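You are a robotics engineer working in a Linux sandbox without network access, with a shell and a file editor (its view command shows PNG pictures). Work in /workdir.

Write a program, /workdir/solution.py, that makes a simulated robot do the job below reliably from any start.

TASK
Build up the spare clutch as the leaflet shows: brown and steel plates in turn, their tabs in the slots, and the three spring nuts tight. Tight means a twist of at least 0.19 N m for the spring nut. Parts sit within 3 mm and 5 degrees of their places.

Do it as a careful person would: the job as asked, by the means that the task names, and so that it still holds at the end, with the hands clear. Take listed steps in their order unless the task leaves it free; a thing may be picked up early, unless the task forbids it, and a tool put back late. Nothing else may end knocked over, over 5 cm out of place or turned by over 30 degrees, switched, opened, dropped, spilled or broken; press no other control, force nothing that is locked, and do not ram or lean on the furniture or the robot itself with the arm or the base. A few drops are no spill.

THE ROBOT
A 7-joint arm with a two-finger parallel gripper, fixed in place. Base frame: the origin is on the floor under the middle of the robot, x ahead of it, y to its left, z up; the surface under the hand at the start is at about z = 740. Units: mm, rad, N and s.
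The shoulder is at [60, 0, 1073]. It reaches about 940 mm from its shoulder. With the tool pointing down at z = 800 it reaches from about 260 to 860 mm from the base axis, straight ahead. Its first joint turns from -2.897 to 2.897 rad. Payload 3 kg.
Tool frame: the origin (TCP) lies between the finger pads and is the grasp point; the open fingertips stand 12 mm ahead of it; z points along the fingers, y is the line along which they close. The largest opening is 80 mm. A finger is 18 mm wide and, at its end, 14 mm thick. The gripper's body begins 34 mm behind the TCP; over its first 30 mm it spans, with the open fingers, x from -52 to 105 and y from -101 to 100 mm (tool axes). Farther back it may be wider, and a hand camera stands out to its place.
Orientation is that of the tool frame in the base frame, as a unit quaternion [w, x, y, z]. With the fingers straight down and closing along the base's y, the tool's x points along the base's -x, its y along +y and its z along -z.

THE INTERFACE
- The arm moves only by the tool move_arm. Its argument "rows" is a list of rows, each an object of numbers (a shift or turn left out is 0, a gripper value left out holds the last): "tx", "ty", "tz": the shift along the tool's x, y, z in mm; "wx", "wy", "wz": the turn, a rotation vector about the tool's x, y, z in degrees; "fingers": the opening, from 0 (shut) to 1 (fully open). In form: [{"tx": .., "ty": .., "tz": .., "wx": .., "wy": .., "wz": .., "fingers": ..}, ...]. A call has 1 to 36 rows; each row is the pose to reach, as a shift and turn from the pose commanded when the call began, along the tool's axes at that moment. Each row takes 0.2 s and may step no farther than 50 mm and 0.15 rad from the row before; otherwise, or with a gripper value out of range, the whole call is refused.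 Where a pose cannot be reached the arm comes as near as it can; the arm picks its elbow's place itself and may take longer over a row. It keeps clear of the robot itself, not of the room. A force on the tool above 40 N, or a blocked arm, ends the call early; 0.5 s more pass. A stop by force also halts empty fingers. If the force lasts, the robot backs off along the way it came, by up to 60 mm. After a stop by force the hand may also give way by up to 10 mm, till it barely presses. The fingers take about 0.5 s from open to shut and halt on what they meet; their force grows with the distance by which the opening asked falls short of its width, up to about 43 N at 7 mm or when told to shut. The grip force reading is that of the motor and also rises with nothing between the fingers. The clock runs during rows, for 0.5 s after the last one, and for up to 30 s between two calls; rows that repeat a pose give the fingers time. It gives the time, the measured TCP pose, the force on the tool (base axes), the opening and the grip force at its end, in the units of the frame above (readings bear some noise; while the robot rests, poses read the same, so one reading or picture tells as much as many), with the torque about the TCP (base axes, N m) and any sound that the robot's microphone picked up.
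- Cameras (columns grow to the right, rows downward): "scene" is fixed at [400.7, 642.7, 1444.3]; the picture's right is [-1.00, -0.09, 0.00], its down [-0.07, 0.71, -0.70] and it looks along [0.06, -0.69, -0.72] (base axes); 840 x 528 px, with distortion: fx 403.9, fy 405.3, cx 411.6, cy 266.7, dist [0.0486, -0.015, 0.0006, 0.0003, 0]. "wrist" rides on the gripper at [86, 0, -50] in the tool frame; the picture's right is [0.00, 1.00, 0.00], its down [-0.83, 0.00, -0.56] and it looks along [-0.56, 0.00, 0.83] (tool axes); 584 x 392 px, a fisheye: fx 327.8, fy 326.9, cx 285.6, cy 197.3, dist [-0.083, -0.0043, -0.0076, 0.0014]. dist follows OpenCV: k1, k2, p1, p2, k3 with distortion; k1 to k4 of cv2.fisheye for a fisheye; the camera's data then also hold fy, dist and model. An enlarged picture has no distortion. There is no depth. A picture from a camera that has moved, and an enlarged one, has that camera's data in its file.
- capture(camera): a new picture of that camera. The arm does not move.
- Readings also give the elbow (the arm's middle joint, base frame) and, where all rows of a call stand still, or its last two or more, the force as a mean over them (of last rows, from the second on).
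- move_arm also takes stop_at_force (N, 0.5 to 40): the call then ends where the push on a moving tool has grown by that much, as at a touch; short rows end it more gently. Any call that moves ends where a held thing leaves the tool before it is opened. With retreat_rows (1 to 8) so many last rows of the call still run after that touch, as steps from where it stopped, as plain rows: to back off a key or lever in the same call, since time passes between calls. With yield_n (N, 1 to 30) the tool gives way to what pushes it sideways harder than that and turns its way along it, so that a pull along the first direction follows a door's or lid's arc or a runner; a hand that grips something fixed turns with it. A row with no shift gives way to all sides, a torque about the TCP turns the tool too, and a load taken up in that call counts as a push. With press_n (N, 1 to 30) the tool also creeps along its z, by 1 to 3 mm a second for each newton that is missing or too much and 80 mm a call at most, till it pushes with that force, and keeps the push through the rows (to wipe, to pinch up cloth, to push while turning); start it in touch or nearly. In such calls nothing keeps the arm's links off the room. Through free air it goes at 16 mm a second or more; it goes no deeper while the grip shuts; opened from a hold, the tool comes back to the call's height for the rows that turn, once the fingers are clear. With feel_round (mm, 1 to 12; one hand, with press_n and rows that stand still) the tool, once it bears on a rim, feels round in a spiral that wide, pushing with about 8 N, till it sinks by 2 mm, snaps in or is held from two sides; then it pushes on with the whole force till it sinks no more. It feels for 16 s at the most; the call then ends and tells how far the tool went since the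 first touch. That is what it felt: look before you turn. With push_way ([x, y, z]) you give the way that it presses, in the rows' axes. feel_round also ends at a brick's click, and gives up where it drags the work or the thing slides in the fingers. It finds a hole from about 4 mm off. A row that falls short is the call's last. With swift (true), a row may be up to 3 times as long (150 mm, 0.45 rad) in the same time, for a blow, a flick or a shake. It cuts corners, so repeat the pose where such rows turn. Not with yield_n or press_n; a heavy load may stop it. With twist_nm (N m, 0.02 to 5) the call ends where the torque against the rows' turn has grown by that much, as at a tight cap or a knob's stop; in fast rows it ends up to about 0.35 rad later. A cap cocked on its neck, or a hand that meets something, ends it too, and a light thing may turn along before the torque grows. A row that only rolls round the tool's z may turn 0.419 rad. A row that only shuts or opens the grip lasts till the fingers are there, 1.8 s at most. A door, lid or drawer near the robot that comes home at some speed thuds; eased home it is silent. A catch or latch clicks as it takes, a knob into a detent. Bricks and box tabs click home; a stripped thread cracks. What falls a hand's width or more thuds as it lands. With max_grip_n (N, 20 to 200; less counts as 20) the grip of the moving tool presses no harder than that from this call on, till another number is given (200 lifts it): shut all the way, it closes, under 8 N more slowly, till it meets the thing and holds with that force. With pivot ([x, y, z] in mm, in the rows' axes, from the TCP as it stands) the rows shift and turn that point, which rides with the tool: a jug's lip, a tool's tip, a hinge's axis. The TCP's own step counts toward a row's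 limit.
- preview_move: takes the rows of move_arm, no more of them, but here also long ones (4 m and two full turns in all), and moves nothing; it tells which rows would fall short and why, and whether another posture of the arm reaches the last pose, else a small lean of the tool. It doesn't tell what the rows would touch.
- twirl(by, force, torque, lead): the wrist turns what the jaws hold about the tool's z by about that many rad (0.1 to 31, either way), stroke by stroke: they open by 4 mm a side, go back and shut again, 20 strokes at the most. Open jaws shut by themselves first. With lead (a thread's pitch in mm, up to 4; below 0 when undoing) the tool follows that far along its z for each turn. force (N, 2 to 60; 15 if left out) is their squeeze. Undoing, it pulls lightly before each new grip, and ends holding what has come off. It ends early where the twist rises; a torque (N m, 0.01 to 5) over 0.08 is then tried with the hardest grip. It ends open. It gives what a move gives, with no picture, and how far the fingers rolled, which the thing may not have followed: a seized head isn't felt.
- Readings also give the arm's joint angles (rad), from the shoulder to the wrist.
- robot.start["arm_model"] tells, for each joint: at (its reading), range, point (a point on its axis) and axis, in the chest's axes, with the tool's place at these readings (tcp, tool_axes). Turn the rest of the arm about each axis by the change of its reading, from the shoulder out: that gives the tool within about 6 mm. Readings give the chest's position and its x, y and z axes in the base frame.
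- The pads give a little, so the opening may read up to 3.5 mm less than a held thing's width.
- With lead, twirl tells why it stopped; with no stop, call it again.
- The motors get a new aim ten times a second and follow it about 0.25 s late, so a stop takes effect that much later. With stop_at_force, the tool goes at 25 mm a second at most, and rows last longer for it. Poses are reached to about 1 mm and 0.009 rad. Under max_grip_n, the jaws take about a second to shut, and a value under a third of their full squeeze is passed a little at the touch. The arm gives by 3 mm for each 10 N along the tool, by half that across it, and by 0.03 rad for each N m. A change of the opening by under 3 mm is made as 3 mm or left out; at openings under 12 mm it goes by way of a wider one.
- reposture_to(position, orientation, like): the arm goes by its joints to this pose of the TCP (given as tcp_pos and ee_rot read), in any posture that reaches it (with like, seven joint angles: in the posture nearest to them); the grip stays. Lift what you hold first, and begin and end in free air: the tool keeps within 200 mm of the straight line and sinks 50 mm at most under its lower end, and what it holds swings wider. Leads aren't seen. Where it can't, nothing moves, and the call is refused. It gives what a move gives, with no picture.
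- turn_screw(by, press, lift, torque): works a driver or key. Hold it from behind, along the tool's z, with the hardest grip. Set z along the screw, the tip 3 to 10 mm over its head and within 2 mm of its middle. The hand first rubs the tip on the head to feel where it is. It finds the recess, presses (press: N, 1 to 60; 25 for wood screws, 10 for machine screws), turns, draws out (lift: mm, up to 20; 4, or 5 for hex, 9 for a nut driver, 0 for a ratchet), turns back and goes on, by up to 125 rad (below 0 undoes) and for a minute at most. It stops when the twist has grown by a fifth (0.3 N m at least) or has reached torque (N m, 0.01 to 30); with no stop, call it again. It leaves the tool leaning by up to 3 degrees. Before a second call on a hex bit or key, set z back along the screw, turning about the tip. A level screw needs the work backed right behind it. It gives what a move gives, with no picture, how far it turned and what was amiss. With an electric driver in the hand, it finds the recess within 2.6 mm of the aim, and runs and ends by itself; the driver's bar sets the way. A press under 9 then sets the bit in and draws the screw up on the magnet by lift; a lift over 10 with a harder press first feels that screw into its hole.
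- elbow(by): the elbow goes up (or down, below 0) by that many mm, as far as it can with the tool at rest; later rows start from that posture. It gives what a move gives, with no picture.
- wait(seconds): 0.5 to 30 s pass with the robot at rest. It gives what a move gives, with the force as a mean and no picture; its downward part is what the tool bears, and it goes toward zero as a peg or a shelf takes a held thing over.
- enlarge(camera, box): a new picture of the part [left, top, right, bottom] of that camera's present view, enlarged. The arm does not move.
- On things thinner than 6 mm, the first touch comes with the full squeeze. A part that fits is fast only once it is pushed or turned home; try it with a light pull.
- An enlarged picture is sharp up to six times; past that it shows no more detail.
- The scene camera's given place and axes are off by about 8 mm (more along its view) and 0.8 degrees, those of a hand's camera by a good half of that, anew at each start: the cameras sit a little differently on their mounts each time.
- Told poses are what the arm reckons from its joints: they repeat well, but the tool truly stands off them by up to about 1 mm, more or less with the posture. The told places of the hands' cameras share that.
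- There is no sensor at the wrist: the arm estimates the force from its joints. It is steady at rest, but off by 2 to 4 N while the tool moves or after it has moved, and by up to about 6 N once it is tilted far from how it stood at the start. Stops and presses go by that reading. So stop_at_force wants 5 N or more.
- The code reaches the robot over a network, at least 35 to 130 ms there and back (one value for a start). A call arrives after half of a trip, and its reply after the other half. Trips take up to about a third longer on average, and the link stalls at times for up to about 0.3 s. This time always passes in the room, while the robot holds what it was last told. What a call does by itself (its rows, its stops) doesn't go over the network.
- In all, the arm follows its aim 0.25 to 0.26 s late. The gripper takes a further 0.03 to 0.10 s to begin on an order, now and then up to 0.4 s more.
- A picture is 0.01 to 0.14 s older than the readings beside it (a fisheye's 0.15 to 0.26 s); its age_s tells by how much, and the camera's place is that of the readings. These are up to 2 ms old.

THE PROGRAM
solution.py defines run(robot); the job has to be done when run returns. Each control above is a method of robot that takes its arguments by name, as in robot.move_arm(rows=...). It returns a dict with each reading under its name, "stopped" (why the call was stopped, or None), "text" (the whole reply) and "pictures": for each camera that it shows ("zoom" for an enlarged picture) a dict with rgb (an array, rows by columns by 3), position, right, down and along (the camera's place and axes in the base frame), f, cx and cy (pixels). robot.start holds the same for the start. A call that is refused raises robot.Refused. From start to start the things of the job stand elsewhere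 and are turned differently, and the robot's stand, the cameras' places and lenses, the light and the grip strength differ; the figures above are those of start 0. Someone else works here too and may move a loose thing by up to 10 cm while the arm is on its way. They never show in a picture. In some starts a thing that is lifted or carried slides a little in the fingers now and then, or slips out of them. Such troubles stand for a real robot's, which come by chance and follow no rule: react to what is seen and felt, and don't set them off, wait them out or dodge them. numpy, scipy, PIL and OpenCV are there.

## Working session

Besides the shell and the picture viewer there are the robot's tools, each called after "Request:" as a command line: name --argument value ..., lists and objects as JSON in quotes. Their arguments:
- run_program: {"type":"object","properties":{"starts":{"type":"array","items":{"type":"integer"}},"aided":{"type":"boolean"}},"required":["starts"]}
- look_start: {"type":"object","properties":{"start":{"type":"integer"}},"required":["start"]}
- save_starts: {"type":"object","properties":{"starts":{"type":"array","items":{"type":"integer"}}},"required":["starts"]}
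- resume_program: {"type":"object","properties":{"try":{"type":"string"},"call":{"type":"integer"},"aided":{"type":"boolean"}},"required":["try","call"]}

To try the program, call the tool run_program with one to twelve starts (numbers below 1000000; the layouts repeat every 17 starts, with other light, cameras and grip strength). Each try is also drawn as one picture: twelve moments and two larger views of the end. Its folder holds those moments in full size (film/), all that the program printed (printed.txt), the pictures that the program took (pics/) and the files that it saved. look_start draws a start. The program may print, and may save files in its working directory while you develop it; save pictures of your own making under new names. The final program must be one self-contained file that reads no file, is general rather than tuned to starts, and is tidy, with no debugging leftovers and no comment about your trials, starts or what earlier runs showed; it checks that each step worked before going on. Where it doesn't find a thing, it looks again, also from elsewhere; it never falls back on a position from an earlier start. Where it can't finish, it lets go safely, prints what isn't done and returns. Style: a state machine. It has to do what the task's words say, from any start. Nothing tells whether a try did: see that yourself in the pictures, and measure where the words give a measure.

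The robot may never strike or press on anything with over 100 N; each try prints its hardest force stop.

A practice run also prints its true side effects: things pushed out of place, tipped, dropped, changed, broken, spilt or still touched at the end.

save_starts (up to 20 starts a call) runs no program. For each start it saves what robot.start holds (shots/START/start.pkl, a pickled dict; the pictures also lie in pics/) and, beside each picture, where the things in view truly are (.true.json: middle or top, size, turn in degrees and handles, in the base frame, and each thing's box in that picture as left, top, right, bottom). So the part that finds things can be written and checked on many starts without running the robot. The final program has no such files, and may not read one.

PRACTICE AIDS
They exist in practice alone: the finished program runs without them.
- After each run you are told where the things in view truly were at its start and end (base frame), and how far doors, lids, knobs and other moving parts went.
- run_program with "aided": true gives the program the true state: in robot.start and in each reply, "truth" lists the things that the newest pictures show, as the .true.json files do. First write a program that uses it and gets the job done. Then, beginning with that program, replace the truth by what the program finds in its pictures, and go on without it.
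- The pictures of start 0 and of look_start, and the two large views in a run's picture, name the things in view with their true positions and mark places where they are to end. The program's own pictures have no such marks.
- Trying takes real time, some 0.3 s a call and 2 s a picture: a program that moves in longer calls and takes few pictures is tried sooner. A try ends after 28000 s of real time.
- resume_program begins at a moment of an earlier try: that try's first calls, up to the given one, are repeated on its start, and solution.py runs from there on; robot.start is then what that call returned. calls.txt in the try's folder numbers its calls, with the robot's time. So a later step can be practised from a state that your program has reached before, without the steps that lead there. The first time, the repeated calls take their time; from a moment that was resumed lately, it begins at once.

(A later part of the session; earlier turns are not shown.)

View /workdir/tmp/sc0.png

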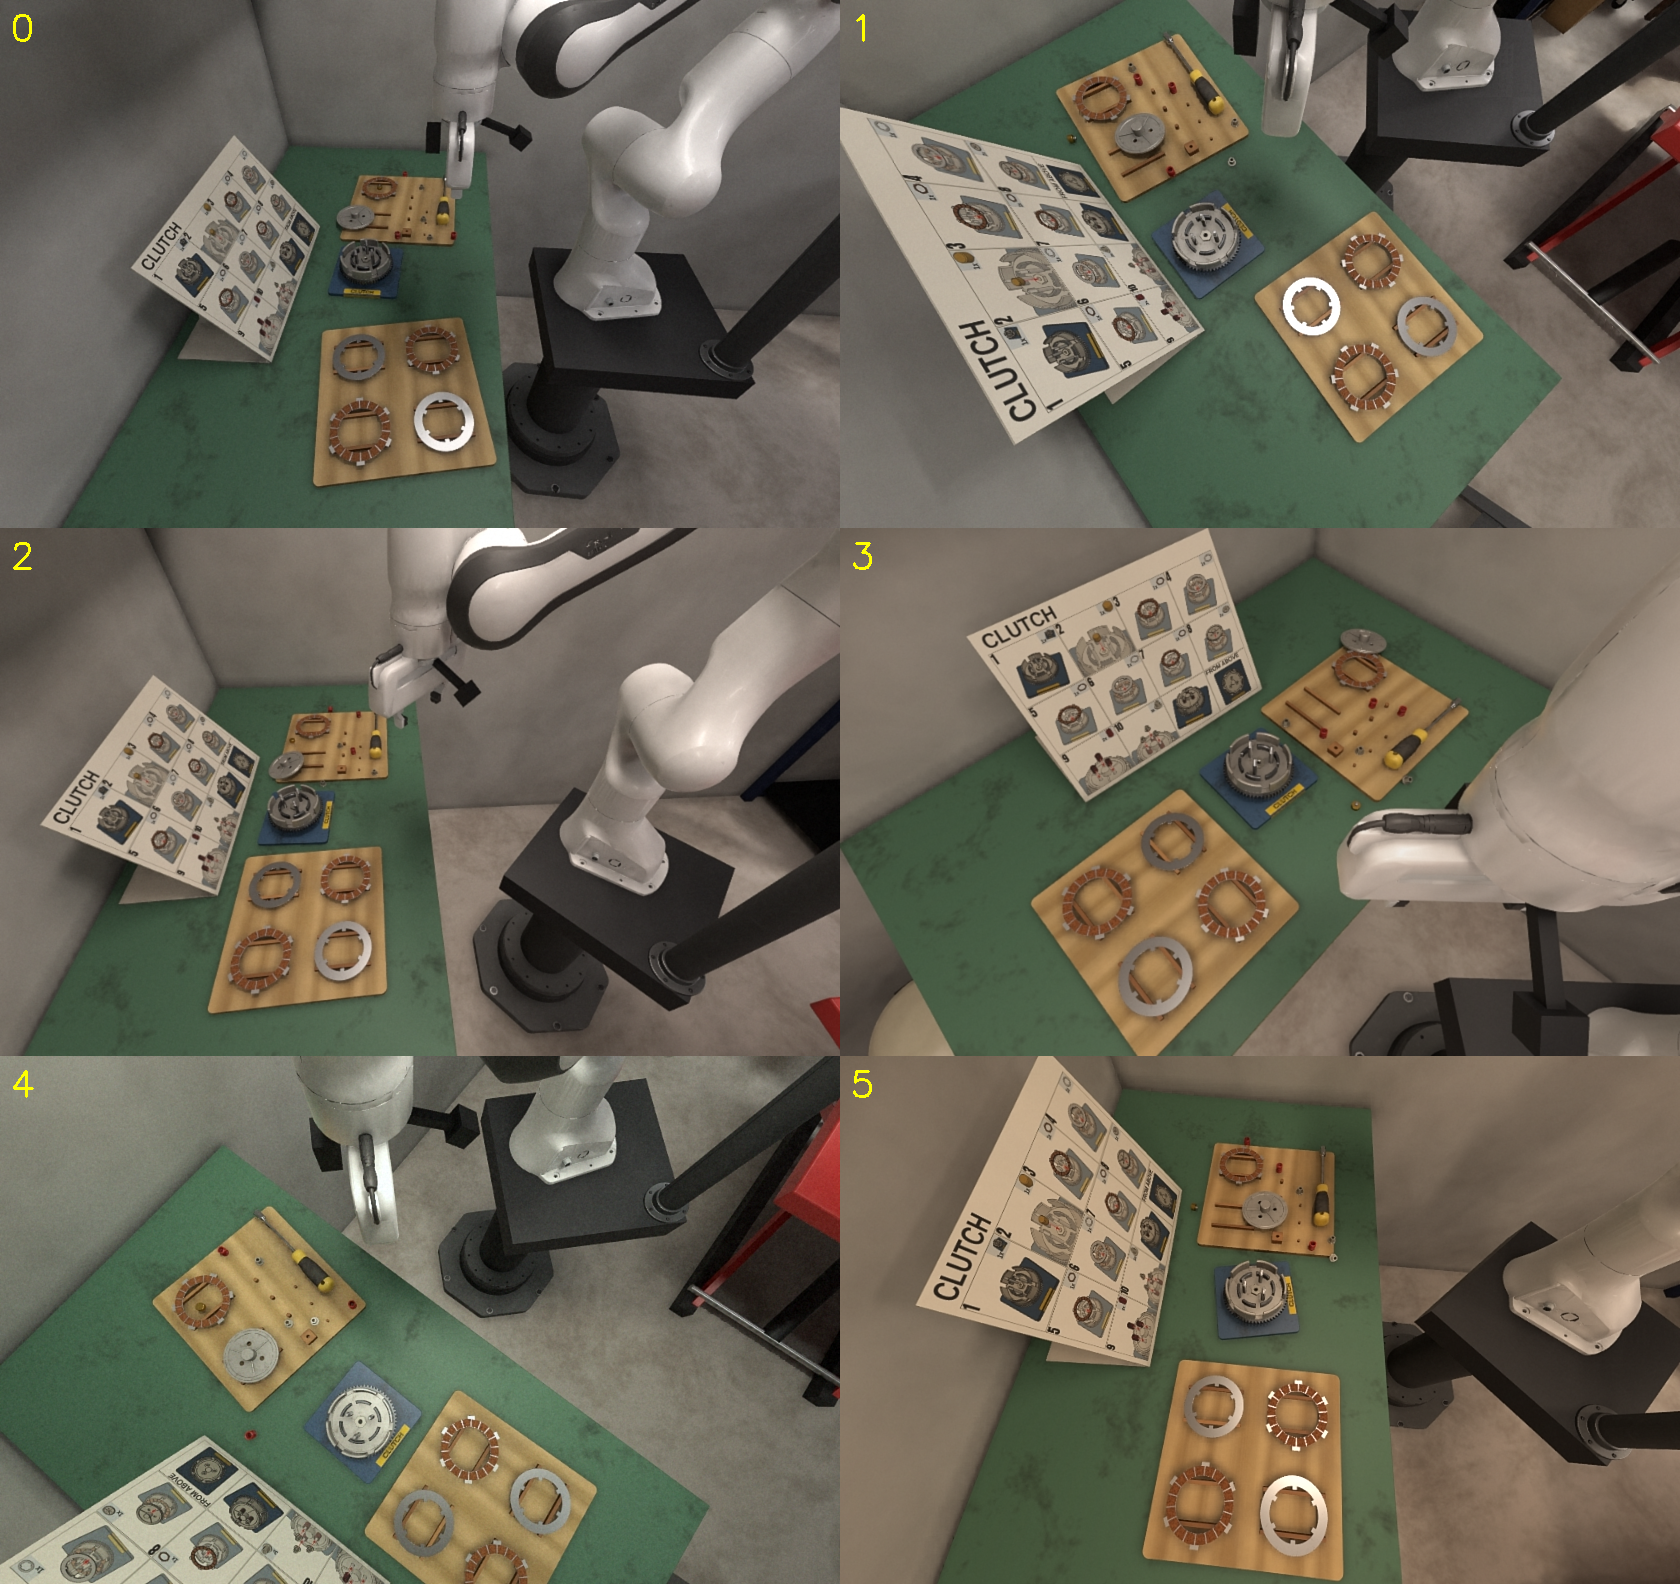

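View /workdir/tmp/sc1.png

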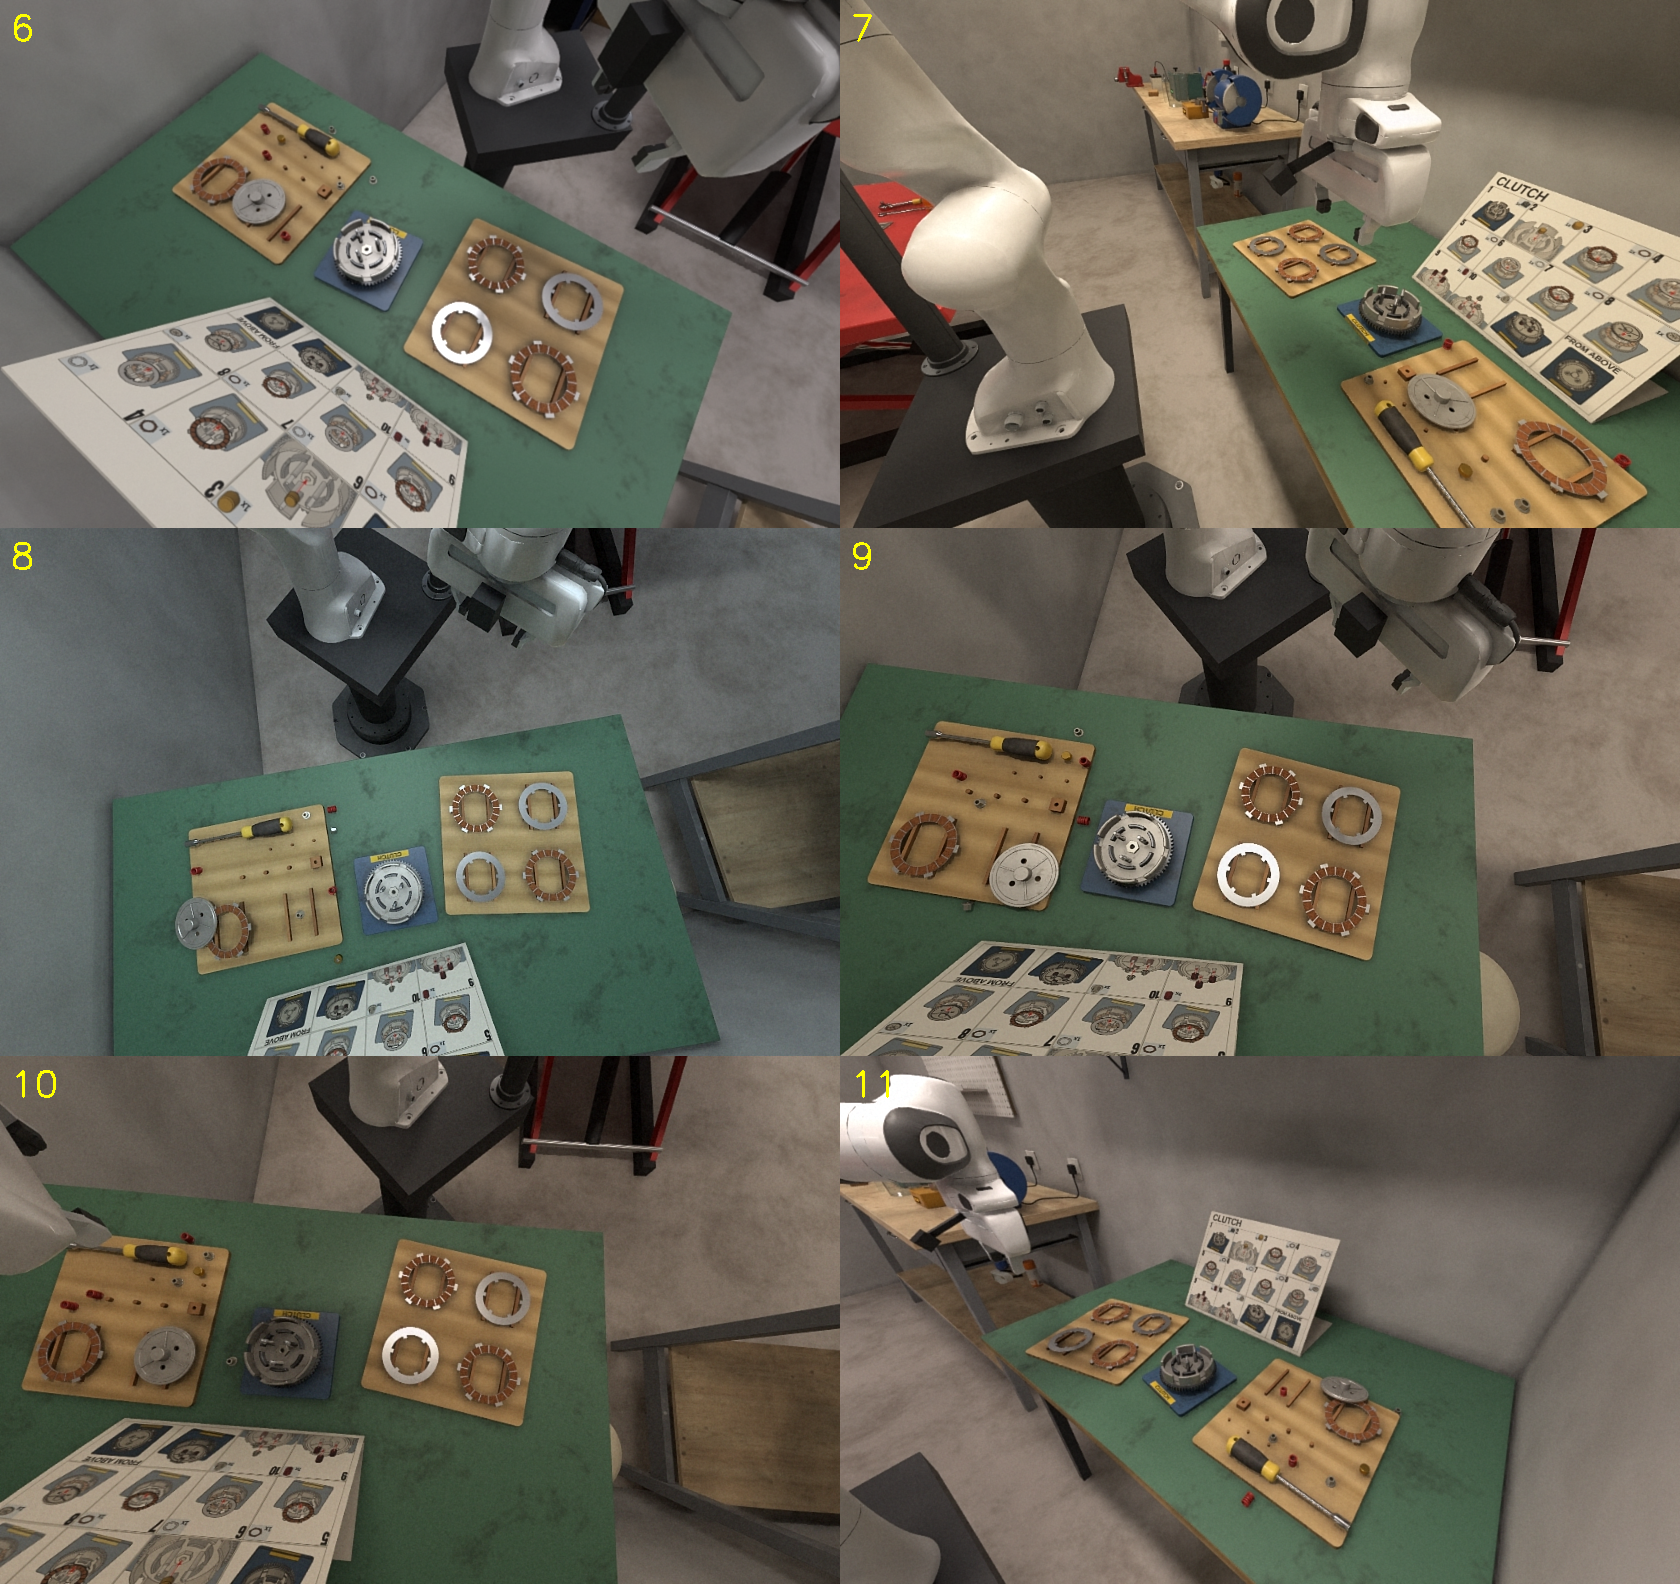

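View /workdir/tmp/sc2.png

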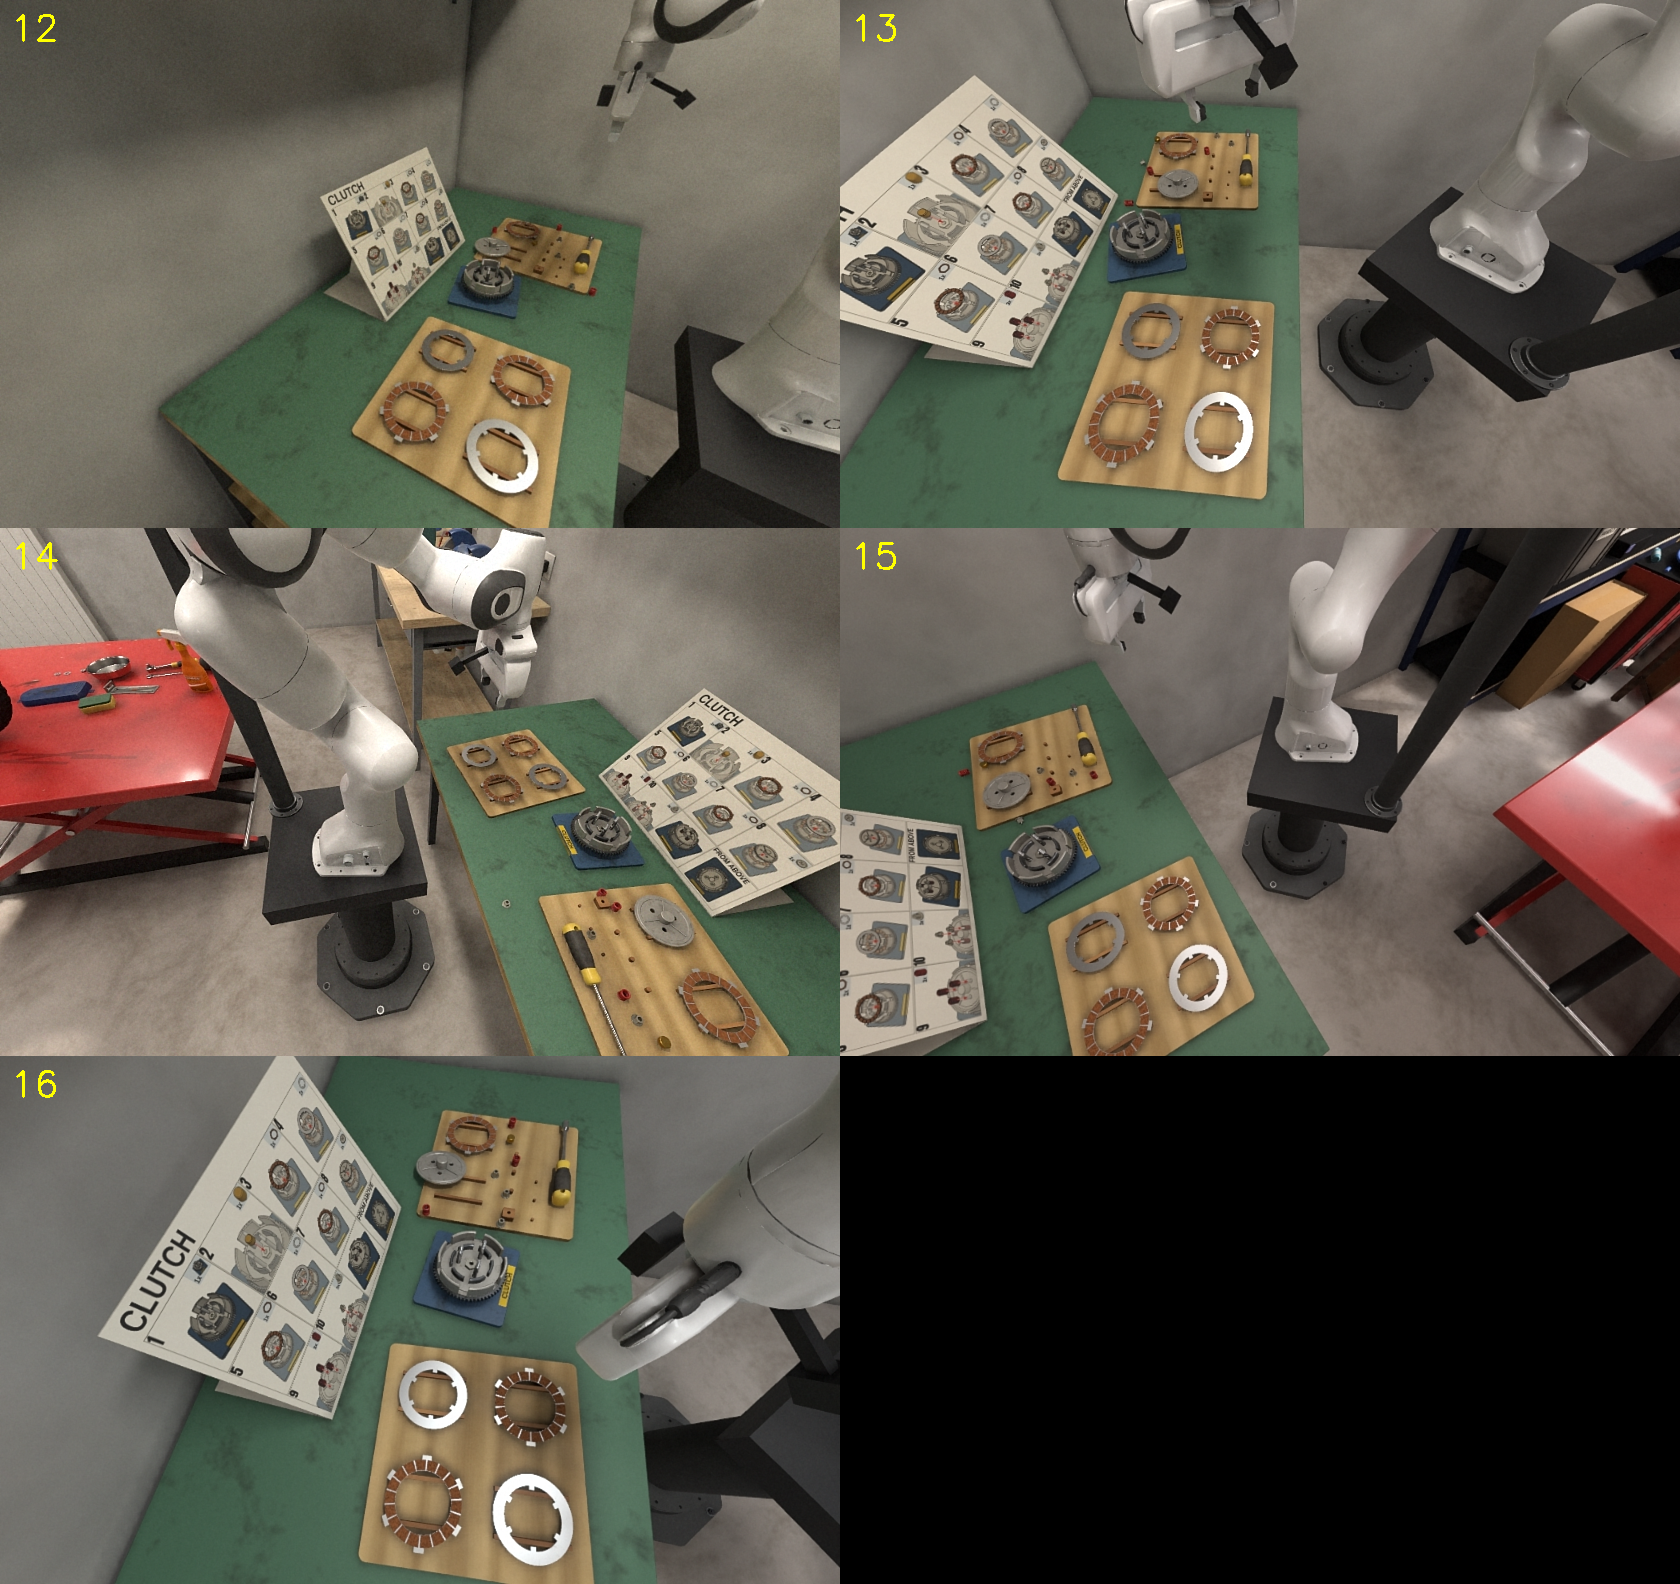

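```bash
cd /workdir; python3 -c "
import json
for s in range(17):
    T={}
    for c in ('scene','wrist'):
        for t in json.load(open(f'shots/{s}/pics/000_{c}.true.json'))['things']:
            T[(t['name'],tuple(t['centre']))]=t
    print('---',s)
    print('; '.join(f\"{t['name'].replace('clutch ','').replace(' plate','').replace('brown friction','BR').replace('red ','').replace('spring nut','nut')} {[int(v) for v in t['centre']]} y{int(t['yaw'])}\"+(f\" t{t['tilt']}\" if t['tilt'] else '') for t in T.values()))
"
```

```text
--- 0
basket [573, -10, 785] y-180; BR [405, 203, 758] y-79; steel [376, 347, 758] y-79; BR [520, 375, 758] y-79; steel [548, 232, 758] y-79; BR [590, -343, 758] y-90; pusher [591, -349, 756] y-95 t180; pressure [636, -199, 767] y97; spring [367, -141, 758] y73; spring [513, -133, 758] y-79; spring [523, -428, 749] y24; nut [428, -136, 754] y-56; nut [466, -359, 754] y66; nut [450, -210, 754] y104; plate board [462, 289, 748] y-79
--- 1
basket [494, 490, 785] y-47; BR [180, 499, 758] y-49; steel [85, 609, 758] y-49; BR [195, 705, 758] y-49; steel [291, 594, 758] y-49; BR [751, 204, 758] y-52; pusher [796, 298, 748] y-71 t90; pressure [659, 275, 767] y107 t9; spring [685, 149, 758] y46; spring [585, 354, 758] y173; spring [610, 160, 758] y-5; nut [470, 223, 754] y79; nut [706, 116, 754] y141; nut [468, 310, 745] y-97; spring board [646, 217, 750] y-52; leaflet [695, 571, 873] y-46
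--- 2
basket [625, 416, 785] y-47; BR [407, 453, 758] y-43; steel [301, 552, 758] y-43; BR [401, 659, 758] y-43; steel [507, 559, 758] y-43; BR [872, 175, 758] y-45; pusher [861, 260, 756] y-25; pressure [791, 333, 765] y-32 t15; spring [910, 78, 747] y49 t90; spring [809, 44, 758] y-60; spring [694, 172, 758] y-108; nut [745, 179, 754] y-163; nut [590, 189, 754] y110; nut [670, 304, 745] y83
--- 3
basket [502, 494, 785] y-48; BR [259, 534, 758] y-45; steel [156, 637, 758] y-45; BR [260, 740, 758] y-45; steel [363, 636, 758] y-45; BR [765, 281, 759] y-45; pusher [441, 320, 747] y31 t180; pressure [861, 260, 760] y133 t12; spring [651, 209, 758] y-115; spring [593, 368, 758] y-166; spring [671, 264, 758] y122; nut [557, 301, 754] y-137; nut [495, 220, 749] y123 t36; nut [622, 440, 754] y-17
--- 4
basket [505, 526, 785] y-136; BR [318, 600, 758] y-42; steel [210, 698, 758] y-42; BR [308, 806, 758] y-42; steel [416, 708, 758] y-42; BR [790, 262, 758] y-53; pusher [794, 274, 756] y-111; pressure [702, 380, 767] y-53; spring [749, 164, 758] y-94; spring [503, 306, 758] y165; spring [712, 525, 749] y-54; nut [681, 191, 754] y-58; nut [581, 328, 754] y-33; nut [631, 326, 754] y-2; yellow nut driver [612, 178, 764] y-53; spring board [685, 277, 750] y-53
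--- 5
basket [407, 476, 785] y-34; BR [188, 564, 758] y-45; steel [85, 667, 758] y-45; BR [188, 770, 758] y-45; steel [292, 667, 758] y-45; BR [695, 281, 758] y-45; pusher [672, 437, 748] y126 t90; pressure [558, 323, 768] y-99 t1; spring [422, 305, 758] y-35; spring [752, 217, 749] y163; spring [631, 216, 758] y74; nut [373, 284, 749] y-173 t39; nut [408, 257, 754] y78; nut [552, 220, 754] y126; yellow nut driver [530, 173, 764] y-45; spring board [589, 281, 750] y-45
--- 6
basket [433, 429, 785] y-36; BR [198, 484, 758] y-39; steel [85, 576, 758] y-39; BR [177, 689, 758] y-39; steel [290, 597, 758] y-39; BR [719, 204, 759] y-45 t2; pusher [592, 117, 756] y5; pressure [638, 271, 768] y115 t2; spring [626, 84, 758] y-135; spring [589, 359, 758] y-11; spring [624, 157, 758] y-44; nut [475, 256, 754] y-49; nut [405, 247, 745] y-142; nut [482, 95, 745] y-35; plate board [188, 587, 748] y-39
--- 7
basket [705, -66, 785] y-90; BR [605, 172, 758] y-80; steel [578, 315, 758] y-80; BR [722, 342, 758] y-80; steel [748, 198, 758] y-80; BR [740, -393, 758] y-90; pusher [595, -362, 756] y179; pressure [651, -263, 768] y-179 t1; spring [716, -488, 747] y-179 t90; spring [763, -172, 758] y-120; spring [823, -429, 749] y-73; nut [568, -184, 754] y49; nut [634, -419, 754] y-31; nut [594, -416, 754] y-161; yellow nut driver [547, -353, 764] y-90; spring board [665, -318, 750] y-90
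--- 8
basket [502, 514, 785] y-44; BR [257, 558, 758] y-53; steel [169, 674, 758] y-53; BR [285, 763, 758] y-53; steel [373, 647, 758] y-53; BR [765, 280, 766] y-43 t13; pusher [683, 500, 747] y-39 t180; pressure [797, 212, 761] y-153 t13; spring [715, 144, 758] y-140; spring [579, 407, 758] y-81; spring [445, 296, 747] y-134 t90; nut [488, 258, 754] y-72; nut [479, 327, 747] y36 t106; nut [659, 380, 754] y106; plate board [271, 661, 748] y-53
--- 9
basket [493, 441, 785] y-47; BR [251, 499, 758] y-53; steel [163, 615, 758] y-53; BR [279, 704, 758] y-53; steel [367, 588, 758] y-53; BR [768, 217, 758] y-46; pusher [503, 219, 756] y-164; pressure [660, 364, 767] y155 t10; spring [542, 337, 747] y-134 t90; spring [483, 249, 758] y99; spring [670, 139, 758] y-81; nut [762, 348, 747] y133 t106; nut [463, 180, 745] y-95; nut [667, 203, 754] y-140; plate board [265, 602, 748] y-53
--- 10
basket [539, 326, 785] y-44; BR [257, 386, 758] y-53; steel [170, 503, 758] y-53; BR [287, 590, 758] y-53; steel [374, 473, 758] y-53; BR [830, 78, 758] y-46; pusher [579, 95, 756] y-59; pressure [708, 190, 767] y-159; spring [746, 14, 758] y-157; spring [790, 4, 758] y109; spring [561, 16, 749] y154; nut [623, 83, 754] y-60; nut [634, 267, 745] y9; nut [550, 75, 754] y-128; leaflet [745, 449, 873] y-45; spring board [724, 80, 750] y-46
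--- 11
basket [583, -45, 785] y-99; BR [528, 161, 758] y-77; steel [494, 303, 758] y-77; BR [636, 337, 758] y-77; steel [670, 195, 758] y-77; BR [689, -393, 758] y-90; pusher [598, -453, 756] y-125; pressure [759, -348, 764] y-80 t17; spring [443, -322, 747] y-90 t90; spring [538, -348, 758] y113; spring [668, -248, 758] y163; nut [547, -416, 754] y-89; nut [559, -293, 754] y-153; nut [773, -460, 745] y160; plate board [582, 249, 748] y-77
--- 12
basket [581, -3, 785] y12; BR [428, 218, 758] y-86; steel [418, 364, 758] y-86; BR [564, 374, 758] y-86; steel [574, 228, 758] y-86; BR [590, -343, 758] y-90; pusher [534, -276, 756] y-120; pressure [634, -189, 767] y-61; spring [664, -291, 758] y94; spring [355, -133, 749] y77; spring [493, -417, 758] y145; nut [461, -251, 754] y66; nut [477, -348, 754] y61; nut [402, -123, 754] y-42; yellow nut driver [397, -303, 764] y-90; spring board [515, -268, 750] y-90
--- 13
basket [501, 566, 785] y-28; BR [215, 555, 758] y-45; steel [112, 659, 758] y-45; BR [216, 761, 758] y-45; steel [319, 657, 758] y-45; BR [743, 323, 758] y-41; pusher [803, 356, 756] y34; pressure [613, 410, 767] y-130; spring [673, 277, 758] y38; spring [643, 535, 747] y142 t90; spring [699, 439, 758] y103; nut [661, 199, 754] y-159; nut [755, 432, 747] y-163 t104; nut [717, 209, 754] y11; spring board [637, 316, 750] y-41; yellow nut driver [585, 205, 764] y-41
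--- 14
basket [594, -96, 785] y-96; BR [429, 103, 758] y-83; steel [411, 248, 758] y-83; BR [556, 266, 758] y-83; steel [574, 121, 758] y-83; BR [595, -453, 758] y-94; pusher [471, -482, 756] y-117; pressure [607, -307, 767] y-94; spring [531, -266, 758] y-99; spring [449, -411, 758] y-148; spring [520, -233, 758] y-1; nut [455, -306, 754] y-93; nut [318, -212, 745] y-29; nut [452, -447, 754] y3; plate board [492, 184, 748] y-83
--- 15
basket [534, 481, 785] y-42; BR [252, 513, 758] y-49; steel [156, 624, 758] y-49; BR [267, 719, 758] y-49; steel [362, 608, 758] y-49; BR [809, 230, 758] y-51; pusher [814, 292, 756] y-136; pressure [717, 345, 767] y-51; spring [630, 301, 758] y-51; spring [540, 260, 758] y72; spring [858, 318, 747] y131 t90; nut [679, 273, 754] y-37; nut [651, 408, 747] y82 t104; nut [597, 264, 754] y17; yellow nut driver [633, 141, 764] y-51
--- 16
basket [609, 388, 785] y-52; BR [375, 456, 758] y-41; steel [266, 552, 758] y-41; BR [362, 662, 758] y-41; steel [472, 565, 758] y-41; BR [876, 170, 758] y-47; pusher [817, 112, 756] y109; pressure [839, 278, 765] y44 t7; spring [852, 78, 758] y-139; spring [763, 144, 758] y-70; spring [766, 368, 758] y82; nut [711, 213, 754] y178; nut [763, 196, 754] y60; nut [663, 266, 754] y-127; plate board [369, 559, 748] y-41; leaflet [740, 619, 873] y-48
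```

```bash
cd /workdir; cat > lib_dev.py <<'EOF'
import numpy as np, cv2, pickle, math
from scipy.spatial.transform import Rotation as Rot
def quat2R(q):
    return Rot.from_quat([q[1],q[2],q[3],q[0]]).as_matrix()
class Arm:
    def __init__(s,robot):
        s.r=robot; s.last=robot.start
        s.p=np.array(robot.start['tcp_pos'],float); s.R=quat2R(robot.start['ee_rot'])
    def rows_to(s,p,R,step=45,rstep=0.14,f=None):
        d=s.R.T@(np.array(p,float)-s.p); w=Rot.from_matrix(s.R.T@R).as_rotvec()
        n=max(1,int(math.ceil(max(np.linalg.norm(d)/step,np.linalg.norm(w)/rstep))))
        rows=[]
        for i in range(1,n+1):
            a=d*i/n; b=np.degrees(w*i/n)
            row=dict(tx=a[0],ty=a[1],tz=a[2],wx=b[0],wy=b[1],wz=b[2])
            if f is not None: row['fingers']=f
            rows.append({k:float(v) for k,v in row.items()})
        return rows
    def go(s,p,R=None,f=None,**kw):
        R=s.R if R is None else R
        rows=s.rows_to(p,R,f=f)
        s.last=s.r.move_arm(rows=rows,**kw)
        s.p=np.array(p,float); s.R=R
        return s.last
def down(yaw,pitch=0):
    R0=np.array([[-1,0,0],[0,1,0],[0,0,-1]],float)
    return Rot.from_euler('z',yaw,degrees=True).as_matrix()@Rot.from_euler('y',pitch,degrees=True).as_matrix()@R0
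EOF
cat lib_dev.py > solution.py; cat >> solution.py <<'EOF'
def run(robot):
    a=Arm(robot)
    for t in robot.start.get('truth',[]): print(t)
    r=a.go([560,-40,1030],down(0,-10))
    print(r['text']); print(r.keys()); print({k:v for k,v in r['pictures'].items() and {c:list(p.keys()) for c,p in r['pictures'].items()}.items()})
    r=robot.capture(camera='wrist'); print(r['text'])
    r=robot.enlarge(camera='wrist',box=[150,130,430,390]); print(r['text']); 
    print({k:(v if k!='rgb' else v.shape) for k,v in r['pictures']['zoom'].items()})
    r=robot.enlarge(camera='scene',box=[120,120,340,370]); print(r['text'])
    print({k:(v if k!='rgb' else v.shape) for k,v in r['pictures']['zoom'].items()})
    r=robot.enlarge(camera='scene',box=[320,220,420,310]); print(r['text'])
    print({k:(v if k!='rgb' else v.shape) for k,v in r['pictures']['zoom'].items()})
EOF
```

```text
(no output)
```

Request:
run_program --starts '[0]' --aided true

```text
start 0: the program ran to its end; ended at 2 s after 5 calls; force stops 0; side effects: none; picture: runs/002_start0/film.png
truly, at the start (base frame, mm): clutch basket middle [573.0, -10.0, 785.0], turned -180.0 degrees; brown friction plate middle [405.0, 203.0, 758.0], turned -79.0 degrees; steel clutch plate middle [376.0, 347.0, 758.0], turned -79.0 degrees; brown friction plate middle [520.0, 375.0, 758.0], turned -79.0 degrees; steel clutch plate middle [548.0, 232.0, 758.0], turned -79.0 degrees; brown friction plate middle [590.0, -343.0, 758.0], turned -90.0 degrees; clutch pusher middle [591.0, -349.0, 756.0], turned -95.0 degrees; pressure plate middle [636.0, -199.0, 767.0], turned 97.0 degrees; red clutch spring middle [367.0, -141.0, 758.0], turned 73.0 degrees; red clutch spring middle [513.0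, -133.0, 758.0], turned -79.0 degrees; red clutch spring middle [523.0, -428.0, 749.0], turned 24.0 degrees; spring nut middle [428.0, -136.0, 754.0], turned -56.0 degrees; spring nut middle [466.0, -359.0, 754.0], turned 66.0 degrees; spring nut middle [450.0, -210.0, 754.0], turned 104.0 degrees; clutch plate board middle [462.0, 289.0, 748.0], turned -79.0 degrees
truly, at the end (base frame, mm): clutch basket middle [573.0, -10.0, 785.0], turned -180.0 degrees; brown friction plate middle [405.0, 203.0, 758.0], turned -79.0 degrees; steel clutch plate middle [376.0, 347.0, 758.0], turned -79.0 degrees; brown friction plate middle [520.0, 375.0, 758.0], turned -79.0 degrees; steel clutch plate middle [548.0, 232.0, 758.0], turned -79.0 degrees; brown friction plate middle [590.0, -343.0, 758.0], turned -90.0 degrees; clutch pusher middle [591.0, -349.0, 756.0], turned -95.0 degrees; pressure plate middle [636.0, -199.0, 767.0], turned 97.0 degrees; red clutch spring middle [367.0, -141.0, 758.0], turned 73.0 degrees; red clutch spring middle [513.0, -133.0, 758.0], turned -79.0 degrees; red clutch spring middle [523.0, -428.0, 749.0], turned 24.0 degrees; spring nut middle [428.0, -136.0, 754.0], turned -56.0 degrees; spring nut middle [466.0, -359.0, 754.0], turned 66.0 degrees; spring nut middle [450.0, -210.0, 754.0], turned 104.0 degrees; clutch leaflet middle [822.0, 43.0, 873.0], turned -89.0 degrees; clutch spring board middle [515.0, -268.0, 750.0], turned -90.0 degrees
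 'yaw': 73.0, 'tilt': 0, 'foot_top_z': [749.0, 767.0]}
{'name': 'red clutch spring', 'centre': [513.0, -133.0, 758.0], 'size': [15.0, 15.0, 18.0], 'yaw': -79.0, 'tilt': 0, 'foot_top_z': [749.0, 767.0]}
{'name': 'red clutch spring', 'centre': [523.0, -428.0, 749.0], 'size': [15.0, 15.0, 18.0], 'yaw': 24.0, 'tilt': 0, 'foot_top_z': [740.0, 758.0]}
{'name': 'spring nut', 'centre': [428.0, -136.0, 754.0], 'size': [17.0, 17.0, 11.0], 'yaw': -56.0, 'tilt': 0, 'foot_top_z': [749.0, 760.0]}
{'name': 'spring nut', 'centre': [466.0, -359.0, 754.0], 'size': [17.0, 17.0, 11.0], 'yaw': 66.0, 'tilt': 0, 'foot_top_z': [749.0, 760.0]}
{'name': 'spring nut', 'centre': [450.0, -210.0, 754.0], 'size': [17.0, 17.0, 11.0], 'yaw': 104.0, 'tilt': 0, 'foot_top_z': [749.0, 760.0]}
{'name': 'clutch plate board', 'centre': [462.0, 289.0, 748.0], 'size': [300.0, 300.0, 17.0], 'yaw': -79.0, 'tilt': 0, 'foot_top_z': [740.0, 757.0]}
time: 1.6
tcp_pos: [560.1, -39.6, 1029.9]
ee_rot: [0.085, 0.0, 0.996, 0.002]
force: [-1.2, -0.7, 1.6]
torque: [-0.04, -0.12, -0.06]
finger_gap: 80.0
grasp_force: 0.0
joint angles: [0.344, -0.176, -0.422, 2.416, -0.086, 0.719, -0.021]
elbow: [89.1, -26.0, 1396.8]
joints allow a turn about the tool's z of: [2.094, -4.189]
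chest position: [-0.1, -0.0, 1073.0]
chest axes: [[1.0, 0.0, 0.0001], [0.0, 1.0, 0.0001], [-0.0001, -0.0001, 1.0]]
dict_keys(['stopped', 'text', 'time', 'tcp_pos', 'ee_rot', 'force', 'torque', 'finger_gap', 'grasp_force', 'joint angles', 'elbow', "joints allow a turn about the tool's z of", 'chest position', 'chest axes', 'truth', 'pictures'])
{}
taken
1.57 times; it has an f, cx and cy of its own
{'position': array([ 465.6,  -39.3, 1065.6]), 'right': array([-2.4e-03,  1.0e+00, -9.0e-04]), 'down': array([0.7181, 0.0024, 0.6959]), 'along': array([ 0.6959,  0.0011, -0.7181]), 'f': 515.4, 'cx': 280.3, 'cy': 147.8, 'age_s': 0.236, 'rgb': (584, 584, 3)}
2.12 times; it has an f, cx and cy of its own
{'position': array([ 400.7,  642.7, 1444.3]), 'right': array([-0.9958, -0.0919,  0.    ]), 'down': array([-0.066 ,  0.7149, -0.6961]), 'along': array([ 0.064 , -0.6932, -0.7179]), 'f': 857.6, 'cx': 798.9, 'cy': 308.2, 'age_s': 0.103, 'rgb': (526, 840, 3)}
5.86 times; it has an f, cx and cy of its own
{'position': array([ 400.7,  642.7, 1444.3]), 'right': array([-0.9958, -0.0919,  0.    ]), 'down': array([-0.066 ,  0.7149, -0.6961]), 'along': array([ 0.064 , -0.6932, -0.7179]), 'f': 2368.8, 'cx': 663.2, 'cy': 272.9, 'age_s': 0.114, 'rgb': (526, 840, 3)}
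```

Request:
look_start --start 8

```text
time: 0.0
tcp_pos: [84.0, 406.1, 1043.8]
ee_rot: [0.0, 0.0, 1.0, 0.001]
force: [0.0, 0.0, 0.0]
torque: [0.0, 0.0, 0.0]
finger_gap: 80.0
grasp_force: 0.1
joint angles: [1.257, -0.41, 0.244, 2.559, 0.117, 0.983, 1.417]
elbow: [25.0, -43.9, 1395.0]
chest position: [0.1, -0.0, 1073.0]
chest axes: [[1.0, 0.0002, 0.0], [-0.0002, 1.0, 0.0], [0.0, 0.0, 1.0]]
pictures: runs/003_start8/pics/000_scene.png, runs/003_start8/pics/000_wrist.png
```

```bash
cd /workdir; ls -R runs; cat runs/002_start0/calls.txt; head -c 1500 runs/002_start0/printed.txt
```

```text
runs:
002_start0
003_start8

runs/002_start0:
calls.txt
film
film.png
pics
printed.txt
solution.py

runs/002_start0/film:
00_0s.png
01_0s.png
02_0s.png
03_0s.png
04_0s.png
05_0s.png
06_2s.png
07_2s.png
08_2s.png
09_2s.png
10_2s.png
11_2s.png

runs/002_start0/pics:
000_scene.json
000_scene.png
000_wrist.json
000_wrist.png
002_wrist.json
002_wrist.png
003_zoom.json
003_zoom.png
004_zoom.json
004_zoom.png
005_zoom.json
005_zoom.png

runs/003_start8:
pics

runs/003_start8/pics:
000_scene.json
000_scene.png
000_wrist.json
000_wrist.png
1 1.6 s move_arm
2 1.7 s capture
3 1.8 s enlarge
4 1.9 s enlarge
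5 2.0 s enlarge
{'name': 'clutch basket', 'centre': [573.0, -10.0, 785.0], 'size': [160.0, 160.0, 90.0], 'yaw': -180.0, 'tilt': 0, 'foot_top_z': [740.0, 830.0]}
{'name': 'brown friction plate', 'centre': [405.0, 203.0, 758.0], 'size': [115.0, 106.0, 3.0], 'yaw': -79.0, 'tilt': 0, 'foot_top_z': [757.0, 760.0]}
{'name': 'steel clutch plate', 'centre': [376.0, 347.0, 758.0], 'size': [104.0, 104.0, 2.0], 'yaw': -79.0, 'tilt': 0, 'foot_top_z': [757.0, 759.0]}
{'name': 'brown friction plate', 'centre': [520.0, 375.0, 758.0], 'size': [115.0, 106.0, 3.0], 'yaw': -79.0, 'tilt': 0, 'foot_top_z': [757.0, 760.0]}
{'name': 'steel clutch plate', 'centre': [548.0, 232.0, 758.0], 'size': [104.0, 104.0, 2.0], 'yaw': -79.0, 'tilt': 0, 'foot_top_z': [757.0, 759.0]}
{'name': 'brown friction plate', 'centre': [590.0, -343.0, 758.0], 'size': [115.0, 106.0, 3.0], 'yaw': -90.0, 'tilt': 0, 'foot_top_z': [757.0, 760.0]}
{'name': 'clutch pusher', 'centre': [591.0, -349.0, 756.0], 'size': [16.0, 16.0, 15.0], 'yaw': -95.0, 'tilt': 180, 'foot_top_z': [749.0, 764.0]}
{'name': 'pressure plate', 'centre': [636.0, -199.0, 767.0], 'size': [103.0, 103.0, 20.0], 'yaw': 97.0, 'tilt': 0, 'foot_top_z': [757.0, 777.0]}
{'name': 'red clutch spring', 'centre': [367.0, -141.0, 758.0], 'size': [15.0, 15.0, 18.0], 'yaw': 73.0, 'tilt': 0, 'foot_top_z': [749.0, 767.0]}
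{'name': 'red clutch spring', 'centre': [513.0, -133.0, 758.0], 'size': [15.0, 15.0, 18.0], 'yaw': -79.0, 'tilt': 0, 'foot_top_z': [749.0, 767.0]}
{'name': 'red clutch spri
```

View /workdir/runs/002_start0/film.png

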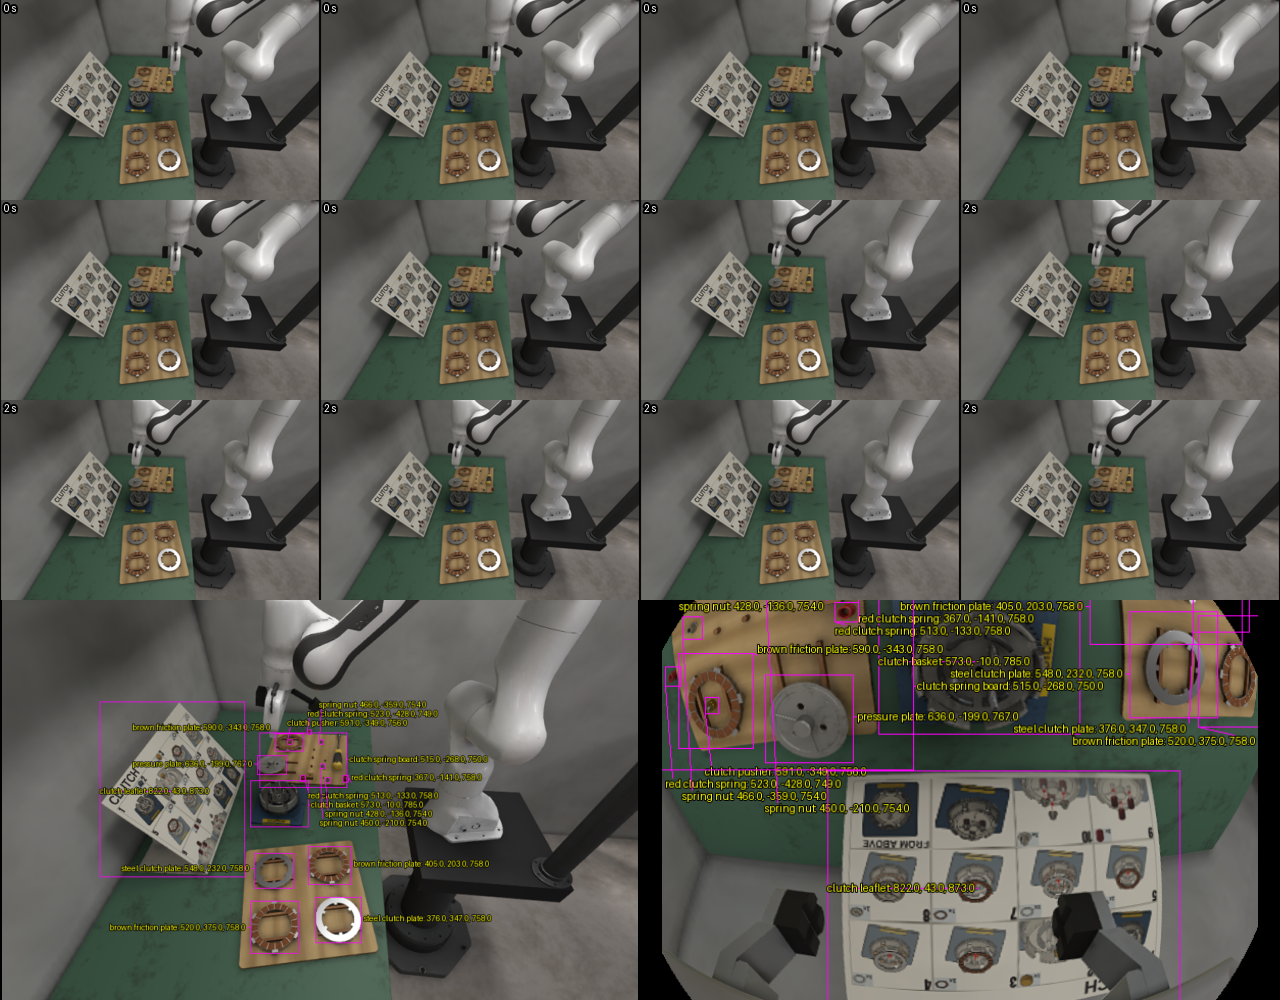

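```bash
cd /workdir; cat lib_dev.py > solution.py; cat >> solution.py <<'EOF'
def run(robot):
    a=Arm(robot)
    r=a.go([560,43,1050],down(0,-25))
    r=a.go([620,43,1050],down(0,-25))
    robot.capture(camera='wrist')
    for j in range(3):
        for i in range(3):
            x=120+i*110; y=80+j*80
            robot.enlarge(camera='wrist',box=[x,y,x+130,y+88])
EOF
```

```text
(no output)
```

Request:
run_program --starts '[0]'

```text
start 0: the program ran to its end; ended at 4 s after 12 calls; force stops 0; side effects: none; picture: runs/004_start0/film.png
truly, at the start (base frame, mm): clutch basket middle [573.0, -10.0, 785.0], turned -180.0 degrees; brown friction plate middle [405.0, 203.0, 758.0], turned -79.0 degrees; steel clutch plate middle [376.0, 347.0, 758.0], turned -79.0 degrees; brown friction plate middle [520.0, 375.0, 758.0], turned -79.0 degrees; steel clutch plate middle [548.0, 232.0, 758.0], turned -79.0 degrees; brown friction plate middle [590.0, -343.0, 758.0], turned -90.0 degrees; clutch pusher middle [591.0, -349.0, 756.0], turned -95.0 degrees; pressure plate middle [636.0, -199.0, 767.0], turned 97.0 degrees; red clutch spring middle [367.0, -141.0, 758.0], turned 73.0 degrees; red clutch spring middle [513.0, -133.0, 758.0], turned -79.0 degrees; red clutch spring middle [523.0, -428.0, 749.0], turned 24.0 degrees; spring nut middle [428.0, -136.0, 754.0], turned -56.0 degrees; spring nut middle [466.0, -359.0, 754.0], turned 66.0 degrees; spring nut middle [450.0, -210.0, 754.0], turned 104.0 degrees; clutch plate board middle [462.0, 289.0, 748.0], turned -79.0 degrees
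truly, at the end (base frame, mm): clutch basket middle [573.0, -10.0, 785.0], turned -180.0 degrees; brown friction plate middle [405.0, 203.0, 758.0], turned -79.0 degrees; steel clutch plate middle [376.0, 347.0, 758.0], turned -79.0 degrees; brown friction plate middle [520.0, 375.0, 758.0], turned -79.0 degrees; steel clutch plate middle [548.0, 232.0, 758.0], turned -79.0 degrees; brown friction plate middle [590.0, -343.0, 758.0], turned -90.0 degrees; clutch pusher middle [591.0, -349.0, 756.0], turned -95.0 degrees; pressure plate middle [636.0, -199.0, 767.0], turned 97.0 degrees; red clutch spring middle [367.0, -141.0, 758.0], turned 73.0 degrees; red clutch spring middle [513.0, -133.0, 758.0], turned -79.0 degrees; red clutch spring middle [523.0, -428.0, 749.0], turned 24.0 degrees; spring nut middle [428.0, -136.0, 754.0], turned -56.0 degrees; spring nut middle [466.0, -359.0, 754.0], turned 66.0 degrees; spring nut middle [450.0, -210.0, 754.0], turned 104.0 degrees; clutch leaflet middle [822.0, 43.0, 873.0], turned -89.0 degrees; clutch plate board middle [462.0, 289.0, 748.0], turned -79.0 degrees
```

```bash
cd /workdir; ls runs/004_start0/pics; python3 -c "
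import cv2,glob,json,numpy as np
fs=sorted(glob.glob('runs/004_start0/pics/*zoom.png'))
# stitch into one pinhole image
F=1500; W,H=1900,1500
out=np.zeros((H,W,3),np.uint8)
for f in fs:
    j=json.load(open(f[:-3]+'json')); im=cv2.imread(f); print(f,im.shape,j['f'],j['cx'],j['cy'],j['along'])
    s=F/j['f']
    M=np.array([[s,0,W/2-s*j['cx']],[0,s,H/2-s*j['cy']]])
    w=cv2.warpAffine(im,M,(W,H)); m=cv2.warpAffine(np.ones(im.shape[:2],np.uint8),M,(W,H),flags=0)
    m=cv2.erode(m,np.ones((3,3)))>0
    out[m]=w[m]
cv2.imwrite('tmp/leaf.png',out[::-1,::-1])
"
```

```text
000_scene.json
000_scene.png
000_wrist.json
000_wrist.png
003_wrist.json
003_wrist.png
004_zoom.json
004_zoom.png
005_zoom.json
005_zoom.png
006_zoom.json
006_zoom.png
007_zoom.json
007_zoom.png
008_zoom.json
008_zoom.png
009_zoom.json
009_zoom.png
010_zoom.json
010_zoom.png
011_zoom.json
011_zoom.png
012_zoom.json
012_zoom.png
runs/004_start0/pics/004_zoom.png (584, 584, 3) 1167.1 711.6 597.4 [0.8584, 0.0023, -0.5129]
runs/004_start0/pics/005_zoom.png (584, 584, 3) 1364.4 247.9 618.2 [0.8587, 0.0021, -0.5125]
runs/004_start0/pics/006_zoom.png (584, 584, 3) 1088.4 -183.5 586.2 [0.8587, 0.0017, -0.5126]
runs/004_start0/pics/007_zoom.png (584, 584, 3) 1252.1 720.3 262.2 [0.8587, 0.0017, -0.5126]
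runs/004_start0/pics/008_zoom.png (584, 584, 3) 1431.7 248.0 260.8 [0.8588, 0.0017, -0.5125]
runs/004_start0/pics/009_zoom.png (584, 584, 3) 1180.8 -198.6 262.8 [0.8588, 0.0017, -0.5124]
runs/004_start0/pics/010_zoom.png (584, 584, 3) 1141.6 709.3 -64.4 [0.8588, 0.0017, -0.5124]
runs/004_start0/pics/011_zoom.png (584, 584, 3) 1344.8 247.9 -92.7 [0.8589, 0.0017, -0.5123]
runs/004_start0/pics/012_zoom.png (584, 584, 3) 1061.0 -179.3 -50.0 [0.8589, 0.0018, -0.5123]
```

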